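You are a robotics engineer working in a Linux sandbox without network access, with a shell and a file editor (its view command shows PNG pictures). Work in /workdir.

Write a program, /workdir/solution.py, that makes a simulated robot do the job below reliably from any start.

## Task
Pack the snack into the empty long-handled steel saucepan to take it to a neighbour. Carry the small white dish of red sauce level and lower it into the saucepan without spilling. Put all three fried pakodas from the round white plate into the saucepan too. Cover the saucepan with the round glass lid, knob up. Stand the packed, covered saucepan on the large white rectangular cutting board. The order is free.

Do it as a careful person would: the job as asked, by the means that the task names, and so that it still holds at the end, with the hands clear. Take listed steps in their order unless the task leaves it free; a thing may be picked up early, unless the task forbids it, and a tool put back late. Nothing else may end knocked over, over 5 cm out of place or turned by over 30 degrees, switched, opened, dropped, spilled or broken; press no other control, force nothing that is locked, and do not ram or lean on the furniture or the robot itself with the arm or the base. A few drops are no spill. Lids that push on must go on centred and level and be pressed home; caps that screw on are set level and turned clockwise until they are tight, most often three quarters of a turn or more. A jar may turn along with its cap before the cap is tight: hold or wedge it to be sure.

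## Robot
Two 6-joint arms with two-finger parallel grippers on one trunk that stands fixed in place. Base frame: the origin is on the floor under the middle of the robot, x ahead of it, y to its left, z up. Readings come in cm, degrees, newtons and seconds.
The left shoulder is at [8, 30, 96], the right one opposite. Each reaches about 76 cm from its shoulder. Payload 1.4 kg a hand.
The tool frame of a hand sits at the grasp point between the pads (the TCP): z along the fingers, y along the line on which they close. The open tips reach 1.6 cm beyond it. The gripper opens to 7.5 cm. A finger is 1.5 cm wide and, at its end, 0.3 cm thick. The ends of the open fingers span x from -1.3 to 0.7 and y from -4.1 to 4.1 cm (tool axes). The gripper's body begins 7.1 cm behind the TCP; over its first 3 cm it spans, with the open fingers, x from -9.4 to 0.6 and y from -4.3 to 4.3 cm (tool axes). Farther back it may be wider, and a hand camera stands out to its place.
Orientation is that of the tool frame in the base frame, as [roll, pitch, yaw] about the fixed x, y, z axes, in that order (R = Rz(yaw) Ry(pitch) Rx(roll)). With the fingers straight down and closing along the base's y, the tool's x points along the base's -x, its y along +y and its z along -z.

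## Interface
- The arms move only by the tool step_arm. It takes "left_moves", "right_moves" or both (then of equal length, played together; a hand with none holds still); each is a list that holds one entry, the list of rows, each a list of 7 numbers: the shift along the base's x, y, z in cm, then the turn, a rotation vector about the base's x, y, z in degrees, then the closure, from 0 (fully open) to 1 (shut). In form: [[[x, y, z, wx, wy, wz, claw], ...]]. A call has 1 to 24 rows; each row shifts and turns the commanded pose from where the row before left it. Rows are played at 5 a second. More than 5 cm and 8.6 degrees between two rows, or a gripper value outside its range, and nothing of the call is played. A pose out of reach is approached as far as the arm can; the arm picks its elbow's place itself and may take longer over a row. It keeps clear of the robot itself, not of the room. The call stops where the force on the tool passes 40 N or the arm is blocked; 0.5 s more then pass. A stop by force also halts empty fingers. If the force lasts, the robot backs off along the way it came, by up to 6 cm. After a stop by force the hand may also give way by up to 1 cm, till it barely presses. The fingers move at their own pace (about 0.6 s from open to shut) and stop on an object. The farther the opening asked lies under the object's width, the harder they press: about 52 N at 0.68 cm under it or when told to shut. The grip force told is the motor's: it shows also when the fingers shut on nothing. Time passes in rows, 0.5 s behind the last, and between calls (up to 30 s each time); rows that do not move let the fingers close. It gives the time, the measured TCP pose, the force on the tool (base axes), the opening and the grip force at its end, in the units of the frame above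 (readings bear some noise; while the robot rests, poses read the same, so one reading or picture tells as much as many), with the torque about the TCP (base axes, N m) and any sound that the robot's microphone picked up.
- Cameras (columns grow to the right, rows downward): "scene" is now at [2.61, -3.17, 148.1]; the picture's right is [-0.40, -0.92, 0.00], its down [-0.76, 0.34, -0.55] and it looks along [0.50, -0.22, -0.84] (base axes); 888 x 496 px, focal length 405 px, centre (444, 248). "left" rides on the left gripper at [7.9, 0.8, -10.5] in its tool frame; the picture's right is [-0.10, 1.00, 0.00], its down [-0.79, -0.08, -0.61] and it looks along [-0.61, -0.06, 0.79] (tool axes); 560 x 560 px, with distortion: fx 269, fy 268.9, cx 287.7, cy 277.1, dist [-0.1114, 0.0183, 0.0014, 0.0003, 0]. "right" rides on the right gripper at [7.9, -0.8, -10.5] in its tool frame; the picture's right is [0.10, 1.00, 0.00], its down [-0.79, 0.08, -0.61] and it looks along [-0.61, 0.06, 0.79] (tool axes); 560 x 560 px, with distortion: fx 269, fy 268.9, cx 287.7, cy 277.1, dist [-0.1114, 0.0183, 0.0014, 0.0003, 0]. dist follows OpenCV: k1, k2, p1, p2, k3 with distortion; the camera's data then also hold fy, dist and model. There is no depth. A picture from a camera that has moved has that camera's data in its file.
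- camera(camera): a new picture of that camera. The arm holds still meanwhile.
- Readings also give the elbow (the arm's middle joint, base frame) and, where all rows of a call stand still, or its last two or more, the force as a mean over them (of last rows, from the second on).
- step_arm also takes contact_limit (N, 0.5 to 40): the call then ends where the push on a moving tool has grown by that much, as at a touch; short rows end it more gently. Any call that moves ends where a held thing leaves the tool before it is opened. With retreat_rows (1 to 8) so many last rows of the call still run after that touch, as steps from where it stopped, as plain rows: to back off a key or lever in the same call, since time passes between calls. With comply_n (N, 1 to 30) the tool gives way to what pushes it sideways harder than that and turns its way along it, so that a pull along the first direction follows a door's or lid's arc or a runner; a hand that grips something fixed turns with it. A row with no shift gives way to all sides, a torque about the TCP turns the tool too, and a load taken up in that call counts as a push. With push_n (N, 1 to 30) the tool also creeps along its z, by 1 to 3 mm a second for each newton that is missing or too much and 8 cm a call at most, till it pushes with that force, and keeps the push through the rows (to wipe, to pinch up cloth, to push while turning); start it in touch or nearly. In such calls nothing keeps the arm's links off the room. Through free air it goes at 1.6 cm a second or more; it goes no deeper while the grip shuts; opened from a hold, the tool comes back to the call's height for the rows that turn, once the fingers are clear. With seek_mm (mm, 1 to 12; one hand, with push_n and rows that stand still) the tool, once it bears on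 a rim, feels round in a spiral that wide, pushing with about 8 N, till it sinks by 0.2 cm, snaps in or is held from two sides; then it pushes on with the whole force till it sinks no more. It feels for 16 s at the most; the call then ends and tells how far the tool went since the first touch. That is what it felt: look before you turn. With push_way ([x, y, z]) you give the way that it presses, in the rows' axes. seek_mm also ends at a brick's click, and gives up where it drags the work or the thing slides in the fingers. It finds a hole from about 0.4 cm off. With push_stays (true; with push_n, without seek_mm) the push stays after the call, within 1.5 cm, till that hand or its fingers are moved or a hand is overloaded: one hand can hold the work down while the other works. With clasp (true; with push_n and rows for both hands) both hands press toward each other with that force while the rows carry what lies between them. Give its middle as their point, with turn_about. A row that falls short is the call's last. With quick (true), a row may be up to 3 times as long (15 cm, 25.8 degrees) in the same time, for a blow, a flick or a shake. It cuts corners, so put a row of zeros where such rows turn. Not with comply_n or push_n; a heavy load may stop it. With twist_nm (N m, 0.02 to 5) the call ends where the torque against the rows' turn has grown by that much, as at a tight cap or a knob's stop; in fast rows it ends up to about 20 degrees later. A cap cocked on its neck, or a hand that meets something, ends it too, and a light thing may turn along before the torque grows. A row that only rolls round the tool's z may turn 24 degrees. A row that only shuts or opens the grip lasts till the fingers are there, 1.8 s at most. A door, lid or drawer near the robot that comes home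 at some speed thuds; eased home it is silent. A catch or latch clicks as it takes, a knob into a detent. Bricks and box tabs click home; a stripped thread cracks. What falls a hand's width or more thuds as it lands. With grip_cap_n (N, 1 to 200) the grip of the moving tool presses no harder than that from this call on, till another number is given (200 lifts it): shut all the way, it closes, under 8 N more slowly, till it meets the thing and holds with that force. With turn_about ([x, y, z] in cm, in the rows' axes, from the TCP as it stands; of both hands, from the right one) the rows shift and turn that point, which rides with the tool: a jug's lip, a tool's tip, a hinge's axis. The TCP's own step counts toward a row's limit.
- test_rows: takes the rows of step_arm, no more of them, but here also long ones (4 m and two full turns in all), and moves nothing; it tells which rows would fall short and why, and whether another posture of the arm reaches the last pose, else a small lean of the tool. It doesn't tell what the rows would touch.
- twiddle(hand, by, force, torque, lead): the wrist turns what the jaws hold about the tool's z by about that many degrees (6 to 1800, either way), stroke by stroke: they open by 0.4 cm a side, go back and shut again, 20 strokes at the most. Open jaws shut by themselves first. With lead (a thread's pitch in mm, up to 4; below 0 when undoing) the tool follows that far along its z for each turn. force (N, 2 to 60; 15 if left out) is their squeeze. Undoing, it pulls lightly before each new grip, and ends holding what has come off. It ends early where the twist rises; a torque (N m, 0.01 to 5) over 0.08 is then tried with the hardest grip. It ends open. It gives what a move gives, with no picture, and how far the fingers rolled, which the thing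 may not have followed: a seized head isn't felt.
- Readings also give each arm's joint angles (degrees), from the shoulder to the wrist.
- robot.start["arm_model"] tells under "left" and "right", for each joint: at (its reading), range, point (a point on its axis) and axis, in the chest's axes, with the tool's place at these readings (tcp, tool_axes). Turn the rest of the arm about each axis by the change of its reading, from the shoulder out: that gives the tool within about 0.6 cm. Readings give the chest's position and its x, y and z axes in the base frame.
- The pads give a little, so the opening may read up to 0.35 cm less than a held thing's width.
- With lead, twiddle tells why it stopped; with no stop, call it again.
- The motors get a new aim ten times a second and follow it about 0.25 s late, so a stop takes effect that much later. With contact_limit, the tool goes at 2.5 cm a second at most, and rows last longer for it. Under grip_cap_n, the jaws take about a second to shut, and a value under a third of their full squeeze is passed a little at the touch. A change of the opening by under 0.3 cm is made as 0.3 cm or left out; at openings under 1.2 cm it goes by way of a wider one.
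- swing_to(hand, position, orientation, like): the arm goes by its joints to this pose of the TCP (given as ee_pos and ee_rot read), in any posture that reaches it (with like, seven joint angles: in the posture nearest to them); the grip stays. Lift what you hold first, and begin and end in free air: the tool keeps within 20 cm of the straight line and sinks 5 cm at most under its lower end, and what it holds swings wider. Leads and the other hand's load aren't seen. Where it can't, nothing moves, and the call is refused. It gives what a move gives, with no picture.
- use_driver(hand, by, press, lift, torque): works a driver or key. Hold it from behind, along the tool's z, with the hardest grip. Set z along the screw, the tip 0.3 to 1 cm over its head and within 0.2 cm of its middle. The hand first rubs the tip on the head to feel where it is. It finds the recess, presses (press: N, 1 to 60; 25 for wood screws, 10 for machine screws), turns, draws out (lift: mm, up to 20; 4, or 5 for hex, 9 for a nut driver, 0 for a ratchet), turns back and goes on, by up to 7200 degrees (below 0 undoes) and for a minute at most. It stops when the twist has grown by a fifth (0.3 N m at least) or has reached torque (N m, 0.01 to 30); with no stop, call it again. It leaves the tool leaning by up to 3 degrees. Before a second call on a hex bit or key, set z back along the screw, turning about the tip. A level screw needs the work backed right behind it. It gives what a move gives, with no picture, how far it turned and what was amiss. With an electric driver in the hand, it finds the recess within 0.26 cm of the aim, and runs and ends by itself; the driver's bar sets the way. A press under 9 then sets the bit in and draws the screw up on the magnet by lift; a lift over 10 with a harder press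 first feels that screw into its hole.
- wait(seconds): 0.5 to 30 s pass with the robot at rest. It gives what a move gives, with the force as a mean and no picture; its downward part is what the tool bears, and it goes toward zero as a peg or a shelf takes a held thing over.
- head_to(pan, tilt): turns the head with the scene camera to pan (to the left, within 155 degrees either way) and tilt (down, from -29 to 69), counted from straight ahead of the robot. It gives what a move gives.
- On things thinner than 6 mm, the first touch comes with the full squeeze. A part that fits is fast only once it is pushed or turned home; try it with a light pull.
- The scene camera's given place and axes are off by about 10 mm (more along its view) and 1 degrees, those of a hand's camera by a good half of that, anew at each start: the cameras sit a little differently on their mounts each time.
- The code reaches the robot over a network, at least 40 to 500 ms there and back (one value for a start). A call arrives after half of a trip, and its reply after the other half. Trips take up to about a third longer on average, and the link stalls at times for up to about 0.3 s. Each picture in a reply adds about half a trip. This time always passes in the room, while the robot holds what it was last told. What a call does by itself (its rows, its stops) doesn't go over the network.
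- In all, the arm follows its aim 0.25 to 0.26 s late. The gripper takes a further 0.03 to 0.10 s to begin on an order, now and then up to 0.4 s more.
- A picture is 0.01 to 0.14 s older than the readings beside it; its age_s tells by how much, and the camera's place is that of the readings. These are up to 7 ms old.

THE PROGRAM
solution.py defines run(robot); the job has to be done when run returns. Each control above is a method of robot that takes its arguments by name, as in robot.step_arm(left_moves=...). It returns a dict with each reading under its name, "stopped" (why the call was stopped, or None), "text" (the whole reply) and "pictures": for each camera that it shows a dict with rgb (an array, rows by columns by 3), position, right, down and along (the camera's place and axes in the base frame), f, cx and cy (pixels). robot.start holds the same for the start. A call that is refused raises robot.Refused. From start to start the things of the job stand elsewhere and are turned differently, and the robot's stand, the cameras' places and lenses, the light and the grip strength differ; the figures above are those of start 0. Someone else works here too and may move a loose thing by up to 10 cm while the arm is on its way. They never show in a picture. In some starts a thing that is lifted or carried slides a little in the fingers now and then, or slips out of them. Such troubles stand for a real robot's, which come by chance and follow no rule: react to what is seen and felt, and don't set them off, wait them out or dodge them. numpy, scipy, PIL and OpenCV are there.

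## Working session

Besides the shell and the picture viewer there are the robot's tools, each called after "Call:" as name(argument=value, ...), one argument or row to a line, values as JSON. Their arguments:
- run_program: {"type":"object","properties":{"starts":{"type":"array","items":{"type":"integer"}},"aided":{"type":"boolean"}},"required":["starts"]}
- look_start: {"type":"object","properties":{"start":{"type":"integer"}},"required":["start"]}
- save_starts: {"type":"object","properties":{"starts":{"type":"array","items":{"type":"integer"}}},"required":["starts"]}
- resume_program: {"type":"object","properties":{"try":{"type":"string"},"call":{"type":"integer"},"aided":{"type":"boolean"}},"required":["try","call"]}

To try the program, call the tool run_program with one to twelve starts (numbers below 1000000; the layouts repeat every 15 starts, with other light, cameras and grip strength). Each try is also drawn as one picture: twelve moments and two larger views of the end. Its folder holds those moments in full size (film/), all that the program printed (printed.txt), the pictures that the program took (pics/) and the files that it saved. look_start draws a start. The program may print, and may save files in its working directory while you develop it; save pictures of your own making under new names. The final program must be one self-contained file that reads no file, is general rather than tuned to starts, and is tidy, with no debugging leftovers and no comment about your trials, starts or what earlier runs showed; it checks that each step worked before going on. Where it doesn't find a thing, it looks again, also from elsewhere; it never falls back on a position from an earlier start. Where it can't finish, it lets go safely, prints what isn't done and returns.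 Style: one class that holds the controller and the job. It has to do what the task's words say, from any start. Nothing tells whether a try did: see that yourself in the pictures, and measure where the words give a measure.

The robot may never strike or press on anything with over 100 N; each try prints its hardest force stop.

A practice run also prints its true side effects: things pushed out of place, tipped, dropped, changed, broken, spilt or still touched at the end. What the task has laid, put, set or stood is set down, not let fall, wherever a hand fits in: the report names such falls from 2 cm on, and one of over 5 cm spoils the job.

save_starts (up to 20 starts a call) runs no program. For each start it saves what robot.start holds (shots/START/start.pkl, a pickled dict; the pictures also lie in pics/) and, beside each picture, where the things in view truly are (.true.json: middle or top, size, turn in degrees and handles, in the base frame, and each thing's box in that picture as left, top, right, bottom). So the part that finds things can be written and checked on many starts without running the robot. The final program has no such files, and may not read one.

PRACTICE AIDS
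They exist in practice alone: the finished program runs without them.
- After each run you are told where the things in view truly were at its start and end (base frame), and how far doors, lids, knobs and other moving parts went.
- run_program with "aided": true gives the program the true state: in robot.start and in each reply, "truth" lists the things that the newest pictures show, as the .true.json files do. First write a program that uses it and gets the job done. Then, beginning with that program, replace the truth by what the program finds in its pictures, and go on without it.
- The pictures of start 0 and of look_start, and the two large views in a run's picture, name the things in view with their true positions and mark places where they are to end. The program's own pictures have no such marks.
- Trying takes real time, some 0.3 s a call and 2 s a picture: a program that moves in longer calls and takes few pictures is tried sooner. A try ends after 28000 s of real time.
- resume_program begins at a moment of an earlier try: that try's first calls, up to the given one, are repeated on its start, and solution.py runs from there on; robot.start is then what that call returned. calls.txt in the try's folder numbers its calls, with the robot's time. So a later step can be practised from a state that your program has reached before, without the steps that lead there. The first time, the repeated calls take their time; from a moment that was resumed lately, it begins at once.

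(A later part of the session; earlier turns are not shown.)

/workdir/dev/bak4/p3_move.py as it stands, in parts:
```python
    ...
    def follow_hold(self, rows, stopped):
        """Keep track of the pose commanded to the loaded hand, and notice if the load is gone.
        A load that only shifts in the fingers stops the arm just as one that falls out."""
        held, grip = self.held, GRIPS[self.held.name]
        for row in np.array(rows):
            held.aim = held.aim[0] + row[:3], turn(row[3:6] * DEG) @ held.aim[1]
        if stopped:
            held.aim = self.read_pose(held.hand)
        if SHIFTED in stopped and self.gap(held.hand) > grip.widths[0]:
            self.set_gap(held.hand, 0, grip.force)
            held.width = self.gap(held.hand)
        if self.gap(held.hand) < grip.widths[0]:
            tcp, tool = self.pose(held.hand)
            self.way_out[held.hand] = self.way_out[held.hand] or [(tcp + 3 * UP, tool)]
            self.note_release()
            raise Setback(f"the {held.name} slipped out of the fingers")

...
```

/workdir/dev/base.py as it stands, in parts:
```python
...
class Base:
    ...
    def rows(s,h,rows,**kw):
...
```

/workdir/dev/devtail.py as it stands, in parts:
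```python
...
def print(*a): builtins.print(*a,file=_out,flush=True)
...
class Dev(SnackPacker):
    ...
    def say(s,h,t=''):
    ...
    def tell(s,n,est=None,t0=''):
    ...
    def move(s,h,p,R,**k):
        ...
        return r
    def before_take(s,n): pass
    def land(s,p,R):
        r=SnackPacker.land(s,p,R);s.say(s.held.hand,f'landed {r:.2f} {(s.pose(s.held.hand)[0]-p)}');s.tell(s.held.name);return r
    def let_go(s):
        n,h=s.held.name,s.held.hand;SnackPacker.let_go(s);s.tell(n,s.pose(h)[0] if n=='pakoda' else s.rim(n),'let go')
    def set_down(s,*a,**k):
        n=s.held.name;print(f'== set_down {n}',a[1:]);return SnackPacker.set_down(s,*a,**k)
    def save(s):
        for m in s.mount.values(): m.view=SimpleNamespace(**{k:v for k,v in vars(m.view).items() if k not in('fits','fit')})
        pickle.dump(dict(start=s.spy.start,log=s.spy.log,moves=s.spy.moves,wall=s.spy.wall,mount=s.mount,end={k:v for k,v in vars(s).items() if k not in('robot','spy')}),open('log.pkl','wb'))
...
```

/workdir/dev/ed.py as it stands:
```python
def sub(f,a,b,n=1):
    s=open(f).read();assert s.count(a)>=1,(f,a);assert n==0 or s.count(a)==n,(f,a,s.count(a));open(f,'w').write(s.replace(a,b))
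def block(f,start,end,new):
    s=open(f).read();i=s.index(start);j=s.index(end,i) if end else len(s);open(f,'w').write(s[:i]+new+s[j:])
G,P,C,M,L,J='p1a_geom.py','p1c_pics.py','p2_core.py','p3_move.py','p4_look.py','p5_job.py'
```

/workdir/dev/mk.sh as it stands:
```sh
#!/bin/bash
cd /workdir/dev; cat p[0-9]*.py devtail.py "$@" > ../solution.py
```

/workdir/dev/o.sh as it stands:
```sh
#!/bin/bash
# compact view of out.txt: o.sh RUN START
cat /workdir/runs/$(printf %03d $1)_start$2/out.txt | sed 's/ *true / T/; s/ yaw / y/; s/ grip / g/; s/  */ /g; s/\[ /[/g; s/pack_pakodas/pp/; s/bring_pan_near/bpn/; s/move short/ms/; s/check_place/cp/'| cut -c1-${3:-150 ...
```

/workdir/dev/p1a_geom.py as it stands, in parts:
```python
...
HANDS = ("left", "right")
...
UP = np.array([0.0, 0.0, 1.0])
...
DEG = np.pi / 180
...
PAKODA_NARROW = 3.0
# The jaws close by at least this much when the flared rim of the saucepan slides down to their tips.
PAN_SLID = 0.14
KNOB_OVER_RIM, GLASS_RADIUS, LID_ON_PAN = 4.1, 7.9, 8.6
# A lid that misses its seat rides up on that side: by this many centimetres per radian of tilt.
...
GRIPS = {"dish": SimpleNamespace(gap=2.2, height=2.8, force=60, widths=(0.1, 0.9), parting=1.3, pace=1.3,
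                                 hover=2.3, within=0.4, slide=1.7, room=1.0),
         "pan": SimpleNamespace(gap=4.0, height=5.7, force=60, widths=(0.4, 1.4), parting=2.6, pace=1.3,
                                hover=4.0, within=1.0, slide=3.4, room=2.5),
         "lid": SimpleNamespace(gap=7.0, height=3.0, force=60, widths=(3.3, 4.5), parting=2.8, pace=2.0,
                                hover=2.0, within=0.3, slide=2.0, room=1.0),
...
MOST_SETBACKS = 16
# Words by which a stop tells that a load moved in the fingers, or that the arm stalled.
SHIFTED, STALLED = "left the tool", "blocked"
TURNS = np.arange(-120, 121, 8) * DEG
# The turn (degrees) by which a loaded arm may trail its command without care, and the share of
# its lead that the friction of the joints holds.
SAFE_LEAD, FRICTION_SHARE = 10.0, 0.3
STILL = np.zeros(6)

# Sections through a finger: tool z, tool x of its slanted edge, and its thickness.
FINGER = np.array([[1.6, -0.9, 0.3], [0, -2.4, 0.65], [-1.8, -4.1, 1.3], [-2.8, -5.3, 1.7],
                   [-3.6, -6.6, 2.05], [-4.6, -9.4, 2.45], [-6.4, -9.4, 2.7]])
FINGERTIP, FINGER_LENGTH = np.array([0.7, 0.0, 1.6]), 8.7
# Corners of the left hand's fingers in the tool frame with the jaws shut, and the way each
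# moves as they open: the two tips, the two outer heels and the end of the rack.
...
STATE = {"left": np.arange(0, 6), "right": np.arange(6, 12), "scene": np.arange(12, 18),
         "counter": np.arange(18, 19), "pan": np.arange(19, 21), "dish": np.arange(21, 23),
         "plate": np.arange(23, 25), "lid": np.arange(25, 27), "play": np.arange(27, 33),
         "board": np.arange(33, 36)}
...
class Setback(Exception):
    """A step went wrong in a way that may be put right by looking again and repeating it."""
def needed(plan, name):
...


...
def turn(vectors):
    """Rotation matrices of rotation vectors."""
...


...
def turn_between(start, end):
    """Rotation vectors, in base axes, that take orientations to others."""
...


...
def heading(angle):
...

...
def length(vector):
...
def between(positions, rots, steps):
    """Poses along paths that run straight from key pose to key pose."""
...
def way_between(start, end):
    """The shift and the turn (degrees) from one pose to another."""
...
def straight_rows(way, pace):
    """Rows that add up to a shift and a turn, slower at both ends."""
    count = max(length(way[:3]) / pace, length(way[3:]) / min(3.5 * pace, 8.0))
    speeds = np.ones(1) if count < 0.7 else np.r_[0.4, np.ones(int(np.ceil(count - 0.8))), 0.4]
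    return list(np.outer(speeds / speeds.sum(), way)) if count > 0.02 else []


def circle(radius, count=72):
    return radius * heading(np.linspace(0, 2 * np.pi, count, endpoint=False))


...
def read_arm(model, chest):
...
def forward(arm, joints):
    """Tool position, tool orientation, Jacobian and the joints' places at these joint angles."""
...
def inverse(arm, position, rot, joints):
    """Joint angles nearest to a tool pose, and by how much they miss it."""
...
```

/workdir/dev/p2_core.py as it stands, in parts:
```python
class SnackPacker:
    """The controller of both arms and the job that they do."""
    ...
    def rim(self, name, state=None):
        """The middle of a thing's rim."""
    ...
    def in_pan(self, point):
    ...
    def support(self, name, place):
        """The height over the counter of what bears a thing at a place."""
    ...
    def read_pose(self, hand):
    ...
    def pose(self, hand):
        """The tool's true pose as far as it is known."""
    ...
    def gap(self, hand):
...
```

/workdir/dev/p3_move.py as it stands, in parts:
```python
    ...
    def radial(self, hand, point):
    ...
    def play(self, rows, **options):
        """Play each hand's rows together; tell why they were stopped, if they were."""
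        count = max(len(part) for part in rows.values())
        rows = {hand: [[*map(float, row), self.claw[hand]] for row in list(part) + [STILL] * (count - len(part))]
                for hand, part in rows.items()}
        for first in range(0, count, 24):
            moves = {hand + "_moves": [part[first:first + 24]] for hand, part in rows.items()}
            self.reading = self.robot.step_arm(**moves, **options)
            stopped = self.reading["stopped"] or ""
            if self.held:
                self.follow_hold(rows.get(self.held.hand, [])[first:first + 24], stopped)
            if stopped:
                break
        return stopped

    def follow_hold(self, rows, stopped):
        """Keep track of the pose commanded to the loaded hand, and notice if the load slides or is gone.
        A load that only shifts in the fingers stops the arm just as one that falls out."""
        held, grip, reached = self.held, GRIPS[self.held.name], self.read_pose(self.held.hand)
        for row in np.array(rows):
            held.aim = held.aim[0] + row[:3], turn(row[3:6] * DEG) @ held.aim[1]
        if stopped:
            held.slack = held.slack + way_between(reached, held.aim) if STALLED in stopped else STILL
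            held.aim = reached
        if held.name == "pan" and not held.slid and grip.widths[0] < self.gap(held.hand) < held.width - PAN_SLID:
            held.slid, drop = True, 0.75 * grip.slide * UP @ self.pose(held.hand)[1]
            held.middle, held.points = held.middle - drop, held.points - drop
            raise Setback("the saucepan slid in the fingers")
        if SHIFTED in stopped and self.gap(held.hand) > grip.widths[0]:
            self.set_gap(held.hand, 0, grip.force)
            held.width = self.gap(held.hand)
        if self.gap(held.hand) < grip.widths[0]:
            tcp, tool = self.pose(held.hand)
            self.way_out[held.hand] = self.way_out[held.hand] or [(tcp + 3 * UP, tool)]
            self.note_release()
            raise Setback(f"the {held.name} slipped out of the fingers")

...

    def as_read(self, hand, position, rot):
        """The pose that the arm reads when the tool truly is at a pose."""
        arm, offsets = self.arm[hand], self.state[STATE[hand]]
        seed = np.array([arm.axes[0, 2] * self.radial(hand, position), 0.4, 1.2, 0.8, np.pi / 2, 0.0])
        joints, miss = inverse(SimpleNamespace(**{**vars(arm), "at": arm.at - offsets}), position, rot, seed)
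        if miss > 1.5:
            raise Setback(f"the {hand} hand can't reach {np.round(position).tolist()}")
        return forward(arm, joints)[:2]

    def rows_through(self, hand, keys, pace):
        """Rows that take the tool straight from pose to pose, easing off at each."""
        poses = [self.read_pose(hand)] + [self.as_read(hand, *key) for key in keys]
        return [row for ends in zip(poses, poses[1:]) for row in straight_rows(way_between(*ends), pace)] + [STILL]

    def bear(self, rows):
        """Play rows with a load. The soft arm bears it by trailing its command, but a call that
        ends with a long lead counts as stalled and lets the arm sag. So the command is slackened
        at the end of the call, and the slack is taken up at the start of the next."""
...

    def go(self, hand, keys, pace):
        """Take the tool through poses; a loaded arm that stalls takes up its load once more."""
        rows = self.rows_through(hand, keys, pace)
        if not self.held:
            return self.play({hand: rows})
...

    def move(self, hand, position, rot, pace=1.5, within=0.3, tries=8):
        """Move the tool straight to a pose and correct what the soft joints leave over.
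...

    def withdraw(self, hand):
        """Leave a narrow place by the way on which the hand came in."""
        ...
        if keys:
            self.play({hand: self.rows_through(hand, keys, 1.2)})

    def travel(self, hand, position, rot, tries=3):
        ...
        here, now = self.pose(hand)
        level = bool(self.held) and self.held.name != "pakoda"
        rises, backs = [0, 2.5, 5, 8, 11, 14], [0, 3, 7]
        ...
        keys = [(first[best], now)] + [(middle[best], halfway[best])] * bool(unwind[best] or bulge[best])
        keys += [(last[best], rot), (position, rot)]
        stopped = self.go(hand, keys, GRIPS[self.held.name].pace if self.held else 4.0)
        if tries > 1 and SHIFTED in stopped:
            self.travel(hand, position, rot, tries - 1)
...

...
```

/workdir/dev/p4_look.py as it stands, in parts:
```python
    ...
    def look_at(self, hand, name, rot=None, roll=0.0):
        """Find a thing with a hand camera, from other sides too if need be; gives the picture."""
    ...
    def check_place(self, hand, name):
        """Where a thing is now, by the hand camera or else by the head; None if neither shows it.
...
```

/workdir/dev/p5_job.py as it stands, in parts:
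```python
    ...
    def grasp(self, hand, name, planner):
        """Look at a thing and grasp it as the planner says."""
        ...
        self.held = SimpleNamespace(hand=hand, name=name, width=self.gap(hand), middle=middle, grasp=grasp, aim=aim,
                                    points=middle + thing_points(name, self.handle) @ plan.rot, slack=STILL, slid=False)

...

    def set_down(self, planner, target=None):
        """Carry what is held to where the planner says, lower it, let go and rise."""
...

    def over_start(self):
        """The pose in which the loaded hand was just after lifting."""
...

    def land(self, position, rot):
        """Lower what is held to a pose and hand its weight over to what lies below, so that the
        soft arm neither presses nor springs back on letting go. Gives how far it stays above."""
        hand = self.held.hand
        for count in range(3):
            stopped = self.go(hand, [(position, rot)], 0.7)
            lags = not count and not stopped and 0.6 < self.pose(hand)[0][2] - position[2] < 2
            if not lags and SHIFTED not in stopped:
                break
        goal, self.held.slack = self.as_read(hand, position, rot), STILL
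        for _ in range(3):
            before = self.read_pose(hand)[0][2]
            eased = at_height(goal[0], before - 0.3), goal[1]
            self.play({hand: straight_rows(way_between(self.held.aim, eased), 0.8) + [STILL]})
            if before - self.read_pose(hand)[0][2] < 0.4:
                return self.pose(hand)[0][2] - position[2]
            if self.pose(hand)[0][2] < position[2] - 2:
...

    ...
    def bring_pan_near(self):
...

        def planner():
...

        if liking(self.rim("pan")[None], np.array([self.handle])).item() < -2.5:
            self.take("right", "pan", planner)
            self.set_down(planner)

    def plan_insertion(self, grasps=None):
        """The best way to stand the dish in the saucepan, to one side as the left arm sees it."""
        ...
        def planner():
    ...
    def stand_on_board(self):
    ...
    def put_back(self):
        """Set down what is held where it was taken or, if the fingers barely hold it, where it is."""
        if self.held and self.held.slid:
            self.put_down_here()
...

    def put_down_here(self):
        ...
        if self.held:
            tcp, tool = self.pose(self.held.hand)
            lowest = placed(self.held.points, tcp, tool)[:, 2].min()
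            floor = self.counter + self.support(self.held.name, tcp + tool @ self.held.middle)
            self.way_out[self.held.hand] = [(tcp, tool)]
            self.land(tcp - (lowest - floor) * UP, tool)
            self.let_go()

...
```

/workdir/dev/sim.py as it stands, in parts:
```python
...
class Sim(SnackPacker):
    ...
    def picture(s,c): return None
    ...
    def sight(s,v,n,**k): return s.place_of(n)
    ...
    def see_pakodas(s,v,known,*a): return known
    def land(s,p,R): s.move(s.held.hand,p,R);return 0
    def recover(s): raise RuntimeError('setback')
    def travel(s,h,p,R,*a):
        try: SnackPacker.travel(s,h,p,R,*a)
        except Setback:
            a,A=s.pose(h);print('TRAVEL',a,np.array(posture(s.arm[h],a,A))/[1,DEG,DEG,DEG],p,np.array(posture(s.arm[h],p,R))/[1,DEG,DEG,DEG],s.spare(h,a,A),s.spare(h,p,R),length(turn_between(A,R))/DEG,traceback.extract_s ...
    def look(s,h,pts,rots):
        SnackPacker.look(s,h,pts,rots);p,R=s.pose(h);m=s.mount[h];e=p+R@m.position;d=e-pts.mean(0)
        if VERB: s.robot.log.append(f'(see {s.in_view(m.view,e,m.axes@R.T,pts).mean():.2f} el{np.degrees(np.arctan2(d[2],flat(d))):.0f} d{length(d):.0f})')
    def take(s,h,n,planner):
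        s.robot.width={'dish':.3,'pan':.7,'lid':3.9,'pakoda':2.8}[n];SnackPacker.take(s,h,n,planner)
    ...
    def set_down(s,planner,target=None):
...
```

```bash
cd /workdir/dev; mkdir -p bak6; cp p*.py bak6/; cat > e.py <<'E'
from ed import *
sub(G,'''# The jaws close by at least this much when the flared rim of the saucepan slides down to their tips.
PAN_SLID = 0.14
''','')
block(G,'# Words by which a stop tells','TURNS =','''# Words by which a stop tells that a load moved in the fingers.
SHIFTED = "left the tool"
''')
block(G,'# The turn (degrees) by which a loaded','STILL =','')
sub(G,'STILL = np.zeros(6)\n','''STILL = np.zeros(6)
CALL_ROWS, ROW_SHIFT, ROW_TURN = 24, 4.8, 8.3
# How far each joint gives under a torque, in radians per N cm.
SOFTNESS = np.array([0, 1 / 8000, 1 / 8000, 1 / 1070, 1 / 1070, 1 / 1070])
# Weights in newtons, and the torque (N cm) of the saucepan's handle about its middle.
WEIGHTS, HANDLE_TORQUE = {"pan": 6.4, "dish": 1.3, "pakoda": 0.2}, 16.0
''')
sub(G,'hover=4.0, within=1.0, slide=3.4, room=2.5)','hover=6.0, within=1.0, slide=3.4, room=2.5)')
sub(G,'''def circle(radius''','''def even_rows(poses):
    """Rows of one size along a close chain of poses, as many as make up a call if that is enough."""
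    ways = np.array([way_between(*ends) for ends in zip(poses, poses[1:])])
    done = np.r_[0, np.cumsum(np.maximum(length(ways[:, :3]) / ROW_SHIFT, length(ways[:, 3:]) / ROW_TURN) + 1e-6)]
    ends = []
    for mark in np.interp(np.linspace(0, done[-1], max(CALL_ROWS, int(done[-1]) + 1) + 1), done, np.arange(len(done))):
        k = min(int(mark), len(ways) - 1)
        way = (mark - k) * ways[k]
        ends.append((poses[k][0] + way[:3], turn(way[3:] * DEG) @ poses[k][1]))
    return [way_between(*pair) for pair in zip(ends, ends[1:])]


def circle(radius''')
sub(G,'min(3.5 * pace, 8.0))','min(3.5 * pace, ROW_TURN))')

sub(M,'''        for first in range(0, count, 24):
            moves = {hand + "_moves": [part[first:first + 24]] for hand, part in rows.items()}''',
'''        for first in range(0, count, CALL_ROWS):
            moves = {hand + "_moves": [part[first:first + CALL_ROWS]] for hand, part in rows.items()}''')
sub(M,'[first:first + 24], stopped)','[first:first + CALL_ROWS], stopped)')
block(M,'        """Keep track of the pose commanded','        if SHIFTED in stopped and self.gap(held.hand) >','''        """Keep track of the pose commanded to the loaded hand, and notice if the load is gone.
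        A load that only shifts in the fingers stops the arm just as one that falls out."""
        held, grip = self.held, GRIPS[self.held.name]
        for row in np.array(rows):
            held.aim = held.aim[0] + row[:3], turn(row[3:6] * DEG) @ held.aim[1]
        if stopped:
            held.aim = self.read_pose(held.hand)
''')
block(M,'    def as_read(','    def rows_through','''    def aim_for(self, hand, position, rot, load=STILL):
        """The pose to command so that the tool truly is at a pose, bearing a force and a torque."""
        arm = self.arm[hand]
        true_arm = SimpleNamespace(**{**vars(arm), "at": arm.at - self.state[STATE[hand]]})
        seed = np.array([arm.axes[0, 2] * self.radial(hand, position), 0.4, 1.2, 0.8, np.pi / 2, 0.0])
        joints, miss = inverse(true_arm, position, rot, seed)
        if miss > 1.5:
            raise Setback(f"the {hand} hand can't reach {np.round(position).tolist()}")
        return forward(arm, joints + SOFTNESS * (load @ forward(true_arm, joints)[2]))[:2]

''')
sub(M,'self.as_read(hand, *key)','self.aim_for(hand, *key)')
block(M,'    def bear(','    def move(self','''    def go(self, hand, keys, pace):
        return self.play({hand: self.rows_through(hand, keys, pace)})

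''')
sub(M,'            self.play({hand: self.rows_through(hand, keys, 1.2)})','            self.go(hand, keys, 1.2)')
block(M,'    def travel(','        level = bool','''    def route(self, hand, start, end):
        """The poses of a way through free air: up and back, across, then out and down.
        Where the wrist can't turn the short way round, it unwinds halfway."""
        (here, now), (position, rot) = start, end
''')
block(M,'        keys += [(last[best], rot), (position, rot)]','        if tries > 1 and SHIFTED','''        return keys + [(last[best], rot), end]

    def travel(self, hand, position, rot, tries=3):
        """Take the tool to a pose through free air."""
        self.withdraw(hand)
        keys = self.route(hand, self.pose(hand), (position, rot))
        stopped = self.go(hand, keys, GRIPS[self.held.name].pace if self.held else 4.0)
''')

sub(J,', slack=STILL, slid=False)',')')
sub(J,'''    def over_start(self):''','''    def shift_pan(self, planner, target=None):
        """Grasp the saucepan, carry it to where the planner says and let go. The arm bears it only by
        trailing its command by far, and a call that ends like that counts as blocked. So the command
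        leads by just the sag, and one slow call takes the saucepan from support to support."""
        def load(rot):
            spin = turn_between(start[1], rot)[2]
            lever = rot @ self.held.middle + HANDLE_TORQUE / weight * heading(self.handle + spin)
            return weight * np.r_[UP, np.cross(lever, UP)]

        hand = "right"
        self.grasp(hand, "pan", planner)
        if target and self.sight(self.picture("scene"), target) is None:
            raise Setback(f"the {target} isn't where it was")
        weight = WEIGHTS["pan"] + WEIGHTS["dish"] * self.in_pan(self.rim("dish")) + WEIGHTS["pakoda"] * len(self.packed)
        start, (above, end) = self.pose(hand), needed(planner(), "pan").keys
        keys = [start, self.over_start(), *self.route(hand, self.over_start(), above), end]
        positions, rots = between(*(np.array(part)[None] for part in zip(*keys)), 5)
        aims = [self.aim_for(hand, position, rot, load(rot)) for position, rot in zip(positions[0], rots[0])]
        stopped = self.play({hand: even_rows([self.held.aim, *aims, self.aim_for(hand, *end)])}, contact_limit=40)
        if stopped:
            raise Setback(f"the saucepan was stopped on its way: {stopped}")
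        if self.ease(*end) > GRIPS["pan"].slide:
            raise Setback("the saucepan met something on its way down")
        self.let_go()
        self.withdraw(hand)

    def over_start(self):''')
block(J,'    def land(self','        for _ in range(3):\n            before','''    def land(self, position, rot):
        """Lower what is held to a pose and rest it there. Gives how far it stays above."""
        hand = self.held.hand
        for count in range(3):
            stopped = self.go(hand, [(position, rot)], 0.7)
            lags = not count and not stopped and 0.6 < self.pose(hand)[0][2] - position[2] < 2
            if not lags and SHIFTED not in stopped:
                break
        return self.ease(position, rot)

    def ease(self, position, rot):
        """Hand the weight of what is held over to what lies below, so that the soft arm neither
        presses nor springs back on letting go. Gives how far the tool stays above the pose."""
        hand = self.held.hand
        goal = self.aim_for(hand, position, rot)
''')
sub(J,'''            self.take("right", "pan", planner)
            self.set_down(planner)
''','''            self.shift_pan(planner)
''')
sub(J,'''            self.take("right", "pan", planner)
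            self.set_down(planner, "board")
        self.look_at("right", "pan")
''','''            self.shift_pan(planner, "board")
        self.look_at("right", "pan")
        self.check_place("right", "board")
''')
sub(J,'def set_down(self, planner, target=None):','def set_down(self, planner, target):')
sub(J,'''        """Set down what is held where it was taken or, if the fingers barely hold it, where it is."""
        if self.held and self.held.slid:''','''        """Set down what is held where it was taken; the saucepan stays where it is."""
        if self.held and self.held.name == "pan":''')
sub(J,'''            tcp, tool = self.pose(self.held.hand)
            lowest =''','''            tcp, tool = self.pose(self.held.hand)
            if self.held.name != "pakoda":
                level = self.held.grasp.rots[0]
                tool = turn(turn_between(level, tool)[2] * UP) @ level
            lowest =''')
E
python e.py; grep -n "as_read\|slack\|STALLED\|\.slid\b" p[0-9]*.py
python - <<'E'
from ed import *
sub('devtail.py',"    def before_take(s,n): pass\n",'''    def before_take(s,n): pass
    def shift_pan(s,*a):
        print('== shift_pan',a[1:]);SnackPacker.shift_pan(s,*a)
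    def ease(s,p,R):
        h=s.held.hand
        if s.held.name=='pan':
            s.say(h,f'carried {(s.pose(h)[0]-p)} rot {turn_between(R,s.pose(h)[1])/DEG}');s.picture(h);s.tell('pan');s.tell('dish')
        return SnackPacker.ease(s,p,R)
''')
sub('sim.py',"    def land(s,p,R): s.move(s.held.hand,p,R);return 0\n",'''    def land(s,p,R): s.move(s.held.hand,p,R);return 0
    def ease(s,p,R): s.robot.log.append(f'end{length(s.pose(s.held.hand)[0]-p):.1f}');return 0
    def shift_pan(s,planner,target=None):
        s.robot.width=.7;pl=planner();h='right';s.robot.log.append(f'\\n   PAN {s.rim("pan")[:2].round(1)} -> {pl.spot[:2].round(1)} turn{turn_between(pl.rot,pl.keys[0][1])[2]/DEG:.0f} sc{pl.score:.1f}');SnackPacker.shift_pan(s,planner,target)
    def play(s,rows,**k):
        if 'contact_limit' in k:
            r=np.array(rows['right']);s.robot.log.append(f'rows{len(r)} max{length(r[:,:3]).max():.1f}/{length(r[:,3:]).max():.1f} way{length(r[:,:3]).sum():.0f}')
        return SnackPacker.play(s,rows,**k)
''')
E
(python sim.py "[0,1,2,3,4,5,6,7]" | grep -E "PAN|Setback|Error|^[0-9]|TRAV|line" | cut -c1-170 > s1.txt &  python sim.py "[8,9,10,11,12,13,14]" | grep -E "PAN|Setback|Error|^[0-9]|TRAV|line" | cut -c1-170 > s2.txt; wait); cat s1.txt s2.txt
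```

```text
0 d52.7 hd172.0 T256 calls105 elbow44 cpu30 
   PAN [45.4 -7.2] -> [45.1  0. ] turn32 sc-0.3 rows24 max1.6/2.7 way29 end0.0 
   PAN [45.1 -0. ] -> [ 69.  -29.6] turn-80 sc-0.5 rows24 max3.1/5.3 way60 end0.0 
1 d59.5 hd-175.0 T268 calls108 elbow42 cpu25 
   PAN [ 46.  -15.8] -> [44. -3.] turn16 sc-0.8 rows24 max1.4/2.5 way34 end0.0 
   PAN [44. -3.] -> [ 69.  -30.1] turn-72 sc-0.5 rows24 max2.9/4.9 way59 end0.0 
2 d50.1 hd-101.0 T230 calls96 elbow27 cpu19 
   PAN [50.1  2.8] -> [ 72.2 -26.1] turn0 sc-8.1 rows24 max2.7/4.7 way64 end0.0 
3 d52.3 hd-163.0 T258 calls105 elbow43 cpu28 
   PAN [44.5 -7.5] -> [43.7 -2. ] turn8 sc-0.2 rows24 max1.1/1.9 way26 end0.0 
   PAN [43.7 -2. ] -> [ 69.  -28.1] turn32 sc-0.5 rows24 max2.6/4.5 way60 end0.0 
4 d52.5 hd0.0 T255 calls104 elbow41 cpu31 
   PAN [ 42. -10.] -> [39.1 -6. ] turn-56 sc-0.3 rows24 max2.4/4.2 way31 end0.0 
   PAN [39.1 -6. ] -> [ 64.6 -36.1] turn-16 sc-0.0 rows24 max2.8/4.9 way67 end0.0 
5 d52.4 hd0.0 T262 calls105 elbow40 cpu35 
   PAN [47. -5.] -> [44.8 -1. ] turn-48 sc-0.2 rows24 max2.2/3.9 way31 end0.0 
   PAN [44.8 -1. ] -> [ 69.  -29.6] turn-24 sc-0.5 rows24 max2.8/4.8 way65 end0.0 
6 d52.5 hd0.0 T255 calls105 elbow41 cpu32 
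   PAN [ 42. -10.] -> [41.2 -5. ] turn-56 sc-0.3 rows24 max2.4/4.2 way30 end0.0 
   PAN [41.2 -5. ] -> [ 64.6 -36.1] turn-16 sc-0.0 rows24 max2.8/4.9 way66 end0.0 
7 d55.9 hd0.0 T261 calls106 elbow42 cpu31 
   PAN [ 47. -10.] -> [44.5 -3. ] turn-56 sc-1.0 rows24 max2.4/4.2 way33 end0.0 
   PAN [44.5 -3. ] -> [ 69.  -30.1] turn-16 sc-0.4 rows24 max2.7/4.7 way63 end0.0 
8 d52.4 hd0.0 T255 calls104 elbow41 cpu27 
   PAN [47. -5.] -> [45.2  0. ] turn-48 sc-0.2 rows24 max2.2/3.9 way31 end0.0 
   PAN [45.2 -0. ] -> [ 69.  -29.6] turn-24 sc-0.5 rows24 max2.8/4.9 way66 end0.0 
9 d54.7 hd178.0 T255 calls105 elbow44 cpu27 
   PAN [46.5 -8.9] -> [45.1  0. ] turn24 sc-0.3 rows24 max1.4/2.4 way31 end0.0 
   PAN [45.1 -0. ] -> [ 69.  -29.6] turn-80 sc-0.5 rows24 max3.1/5.3 way60 end0.0 
10 d49.2 hd0.0 T260 calls106 elbow43 cpu23 
   PAN [47.  0.] -> [47.  2.] turn-48 sc-0.1 rows24 max2.2/3.9 way29 end0.0 
   PAN [47.  2.] -> [ 69.  -26.1] turn-24 sc-0.6 rows24 max2.7/4.7 way64 end0.0 
11 d46.3 hd0.0 T254 calls105 elbow43 cpu28 
   PAN [47.  5.] -> [47.  5.] turn-40 sc-0.1 rows24 max2.0/3.5 way28 end0.0 
   PAN [47.  5.] -> [ 69.  -21.1] turn-32 sc-1.1 rows24 max2.7/4.7 way62 end0.0 
12 d53.0 hd-168.0 T262 calls106 elbow42 cpu28 
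   PAN [44.7 -8.3] -> [44.7 -3. ] turn8 sc-1.1 rows24 max1.1/1.9 way26 end0.0 
   PAN [44.7 -3. ] -> [ 69.  -30.1] turn-72 sc-0.5 rows24 max2.9/5.0 way59 end0.0 
13 d51.2 hd176.0 T255 calls104 elbow42 cpu31 
   PAN [46.7 -3.5] -> [45.1  0. ] turn32 sc-0.2 rows24 max1.6/2.7 way26 end0.0 
   PAN [45.1 -0. ] -> [ 69.  -27.6] turn24 sc-0.5 rows24 max2.6/4.6 way61 end0.0 
14 d52.1 hd150.0 T265 calls105 elbow45 cpu32 
   PAN [44.7 -7. ] -> [44.2 -1. ] turn48 sc-0.4 rows24 max2.0/3.4 way30 end0.0 
   PAN [44.2 -1. ] -> [ 69.  -29.1] turn-72 sc-0.5 rows24 max2.9/5.0 way60 end0.0 
```

```bash
cd /workdir/dev; cat > e14.py <<'E'
def main(b):
    D=pickle.load(open('/workdir/runs/025_start41/log.pkl','rb'));e=D['log'][54]
    b.mount=D['mount'];b.state[:]=e['state'];b.cov[:]=e['cov'];b.base.update(e['base']);b.arm={h:read_arm(D['start']['arm_model'][h],np.array(D['start']['chest position'])) for h in HANDS}
    for k,v in e['extra'].items(): setattr(b,k,v)
    b.grasp=lambda *a:None
    b.stand_on_board()
E
./mk.sh e14.py
```

```text
(no output)
```

Call:
resume_program(
  try="025_start41",
  call=223,
  aided=true,
)

```text
start 41: the program crashed; ended at 417 s after 9 calls; force stops 0; side effects: none; picture: runs/027_start41/film.png
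truly, at the start (base frame, cm): dip dish middle [62.0, 14.0, 88.5], turned -90.0 degrees; saucepan middle [55.3, 5.0, 91.9], turned 0.0 degrees; pakoda middle [49.0, 35.3, 88.9], turned -90.0 degrees; pakoda middle [49.0, 27.3, 88.8], turned -90.0 degrees; pakoda middle [55.5, 31.3, 88.9], turned -90.0 degrees; saucepan lid middle [48.5, -41.4, 89.9], turned 2.0 degrees; board top [72.0, -15.1, 88.1], turned -90.0 degrees; side plate middle [51.5, 31.3, 88.0], turned -90.0 degrees; top drawer middle [60.2, -7.0, 75.2], slid to 0.0 (shut 0.0, open 47.5); plastic board middle [72.0, -15.1, 87.5], turned -90.0 degrees
truly, at the end (base frame, cm): dip dish middle [68.0, -23.8, 90.1], turned -166.0 degrees; saucepan middle [74.0, -28.2, 93.0], turned -59.0 degrees; pakoda middle [74.4, -16.8, 89.9], turned -65.0 degrees; pakoda middle [70.7, -15.3, 89.8], turned 97.0 degrees; pakoda middle [71.6, -18.9, 90.0], turned -8.0 degrees; saucepan lid middle [48.5, -41.4, 89.9], turned 2.0 degrees; plastic board middle [72.0, -15.1, 87.5], turned -90.0 degrees; top drawer middle [60.2, -7.0, 75.2], slid to 0.0 (shut 0.0, open 47.5); batter bowl middle [83.0, -46.0, 91.1], turned -90.0 degrees; kitchen scale tare button middle [83.4, 5.6, 88.9], slid to -0.0 (shut 0.0, open 0.2); side plate middle [51.4, 31.2, 88.0], turned -92.0 degrees; egg middle [96.5, -7.4, 89.8], turned 150.0 degrees
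truly, parts that move: top drawer slides from 0 (shut) to 475 (open) mm: 0 at the start, 0 to 0 on the way, 0 at the end; kitchen scale tare button slides from 0 (shut) to 2 (open) mm: -0 at the start, -0 to -0 on the way, -0 at the end; second drawer slides from 0 (shut) to 475 (open) mm: 0 at the start, 0 to 0 on the way, 0 at the end
Traceback (most recent call last):
  File "solution.py", line 1873, in run
    print('END',b.reading['time_s'],'calls',b.spy.calls,'pics',len(b.spy.log),'cpu',time.process_time()-t);b.save()
                                                                                                           ~~~~~~^^
  File "solution.py", line 1867, in save
    pickle.dump(dict(start=s.spy.start,log=s.spy.log,moves=s.spy.moves,wall=s.spy.wall,mount=s.mount,end={k:v for k,v in vars(s).items() if k not in('robot','spy')}),open('log.pkl','wb'))
    ~~~~~~~~~~~^^^^^^^^^^^^^^^^^^^^^^^^^^^^^^^^^^^^^^^^^^^^^^^^^^^^^^^^^^^^^^^^^^^^^^^^^^^^^^^^^^^^^^^^^^^^^^^^^^^^^^^^^^^^^^^^^^^^^^^^^^^^^^^^^^^^^^^^^^^^^^^^^^^^^^^^^^^^^^^^^^^^^^^^^^^^
AttributeError: Can't get local object 'main.<locals>.<lambda>'
```

```bash
cd /workdir/dev; ./o.sh 27 41 200
```

```text
== shift_pan ('board',)
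 pic 0 [1 382.1s] scene stand_on_board/shift_pan
 seen board T[72. -15.1 87.5] y-90.0 tilt 0 [87.0, 88.1] err [0.01 -0.54]
[2 409.1s] carried [-0.05 0.39 -0.02] rot [0.45 0.38 0.72] right [65.06 -13.52 94.97] gap 0.75 g51.2 F [-3.4, -0.8, -1.6]
 pic 1 [3 409.1s] right stand_on_board/shift_pan/ease
 pan T[69.73 -21.09 93. ] y-59.0 tilt 0 [88.1, 97.9] 
 dish T[46.4 2.4 89.2] y-146.0 tilt 1 [87.6, 90.8] (old) 
[5 411.6s] gap (3.35,) right [65.09 -13.55 94.95] gap 3.35 g0.1 F [1.4, 0.75, 1.54]
 let go pan T[69.73 -21.09 93. ] y-59.0 tilt 0 [88.1, 97.8] err [-1.26 -0.09]
 pic 2 [8 415.9s] right stand_on_board/look_at
 seen pan T[69.73 -21.09 93. ] y-59.0 tilt 0 [88.1, 97.8] err [-0.98 -0.08]
 pic 3 [9 415.9s] right stand_on_board/cp
 seen board T[72. -15.1 87.5] y-90.0 tilt 0 [87.0, 88.1] err [-0.58 -0.62]
END 415.9 calls 9 pics 4 cpu 1.8551353739999998
```

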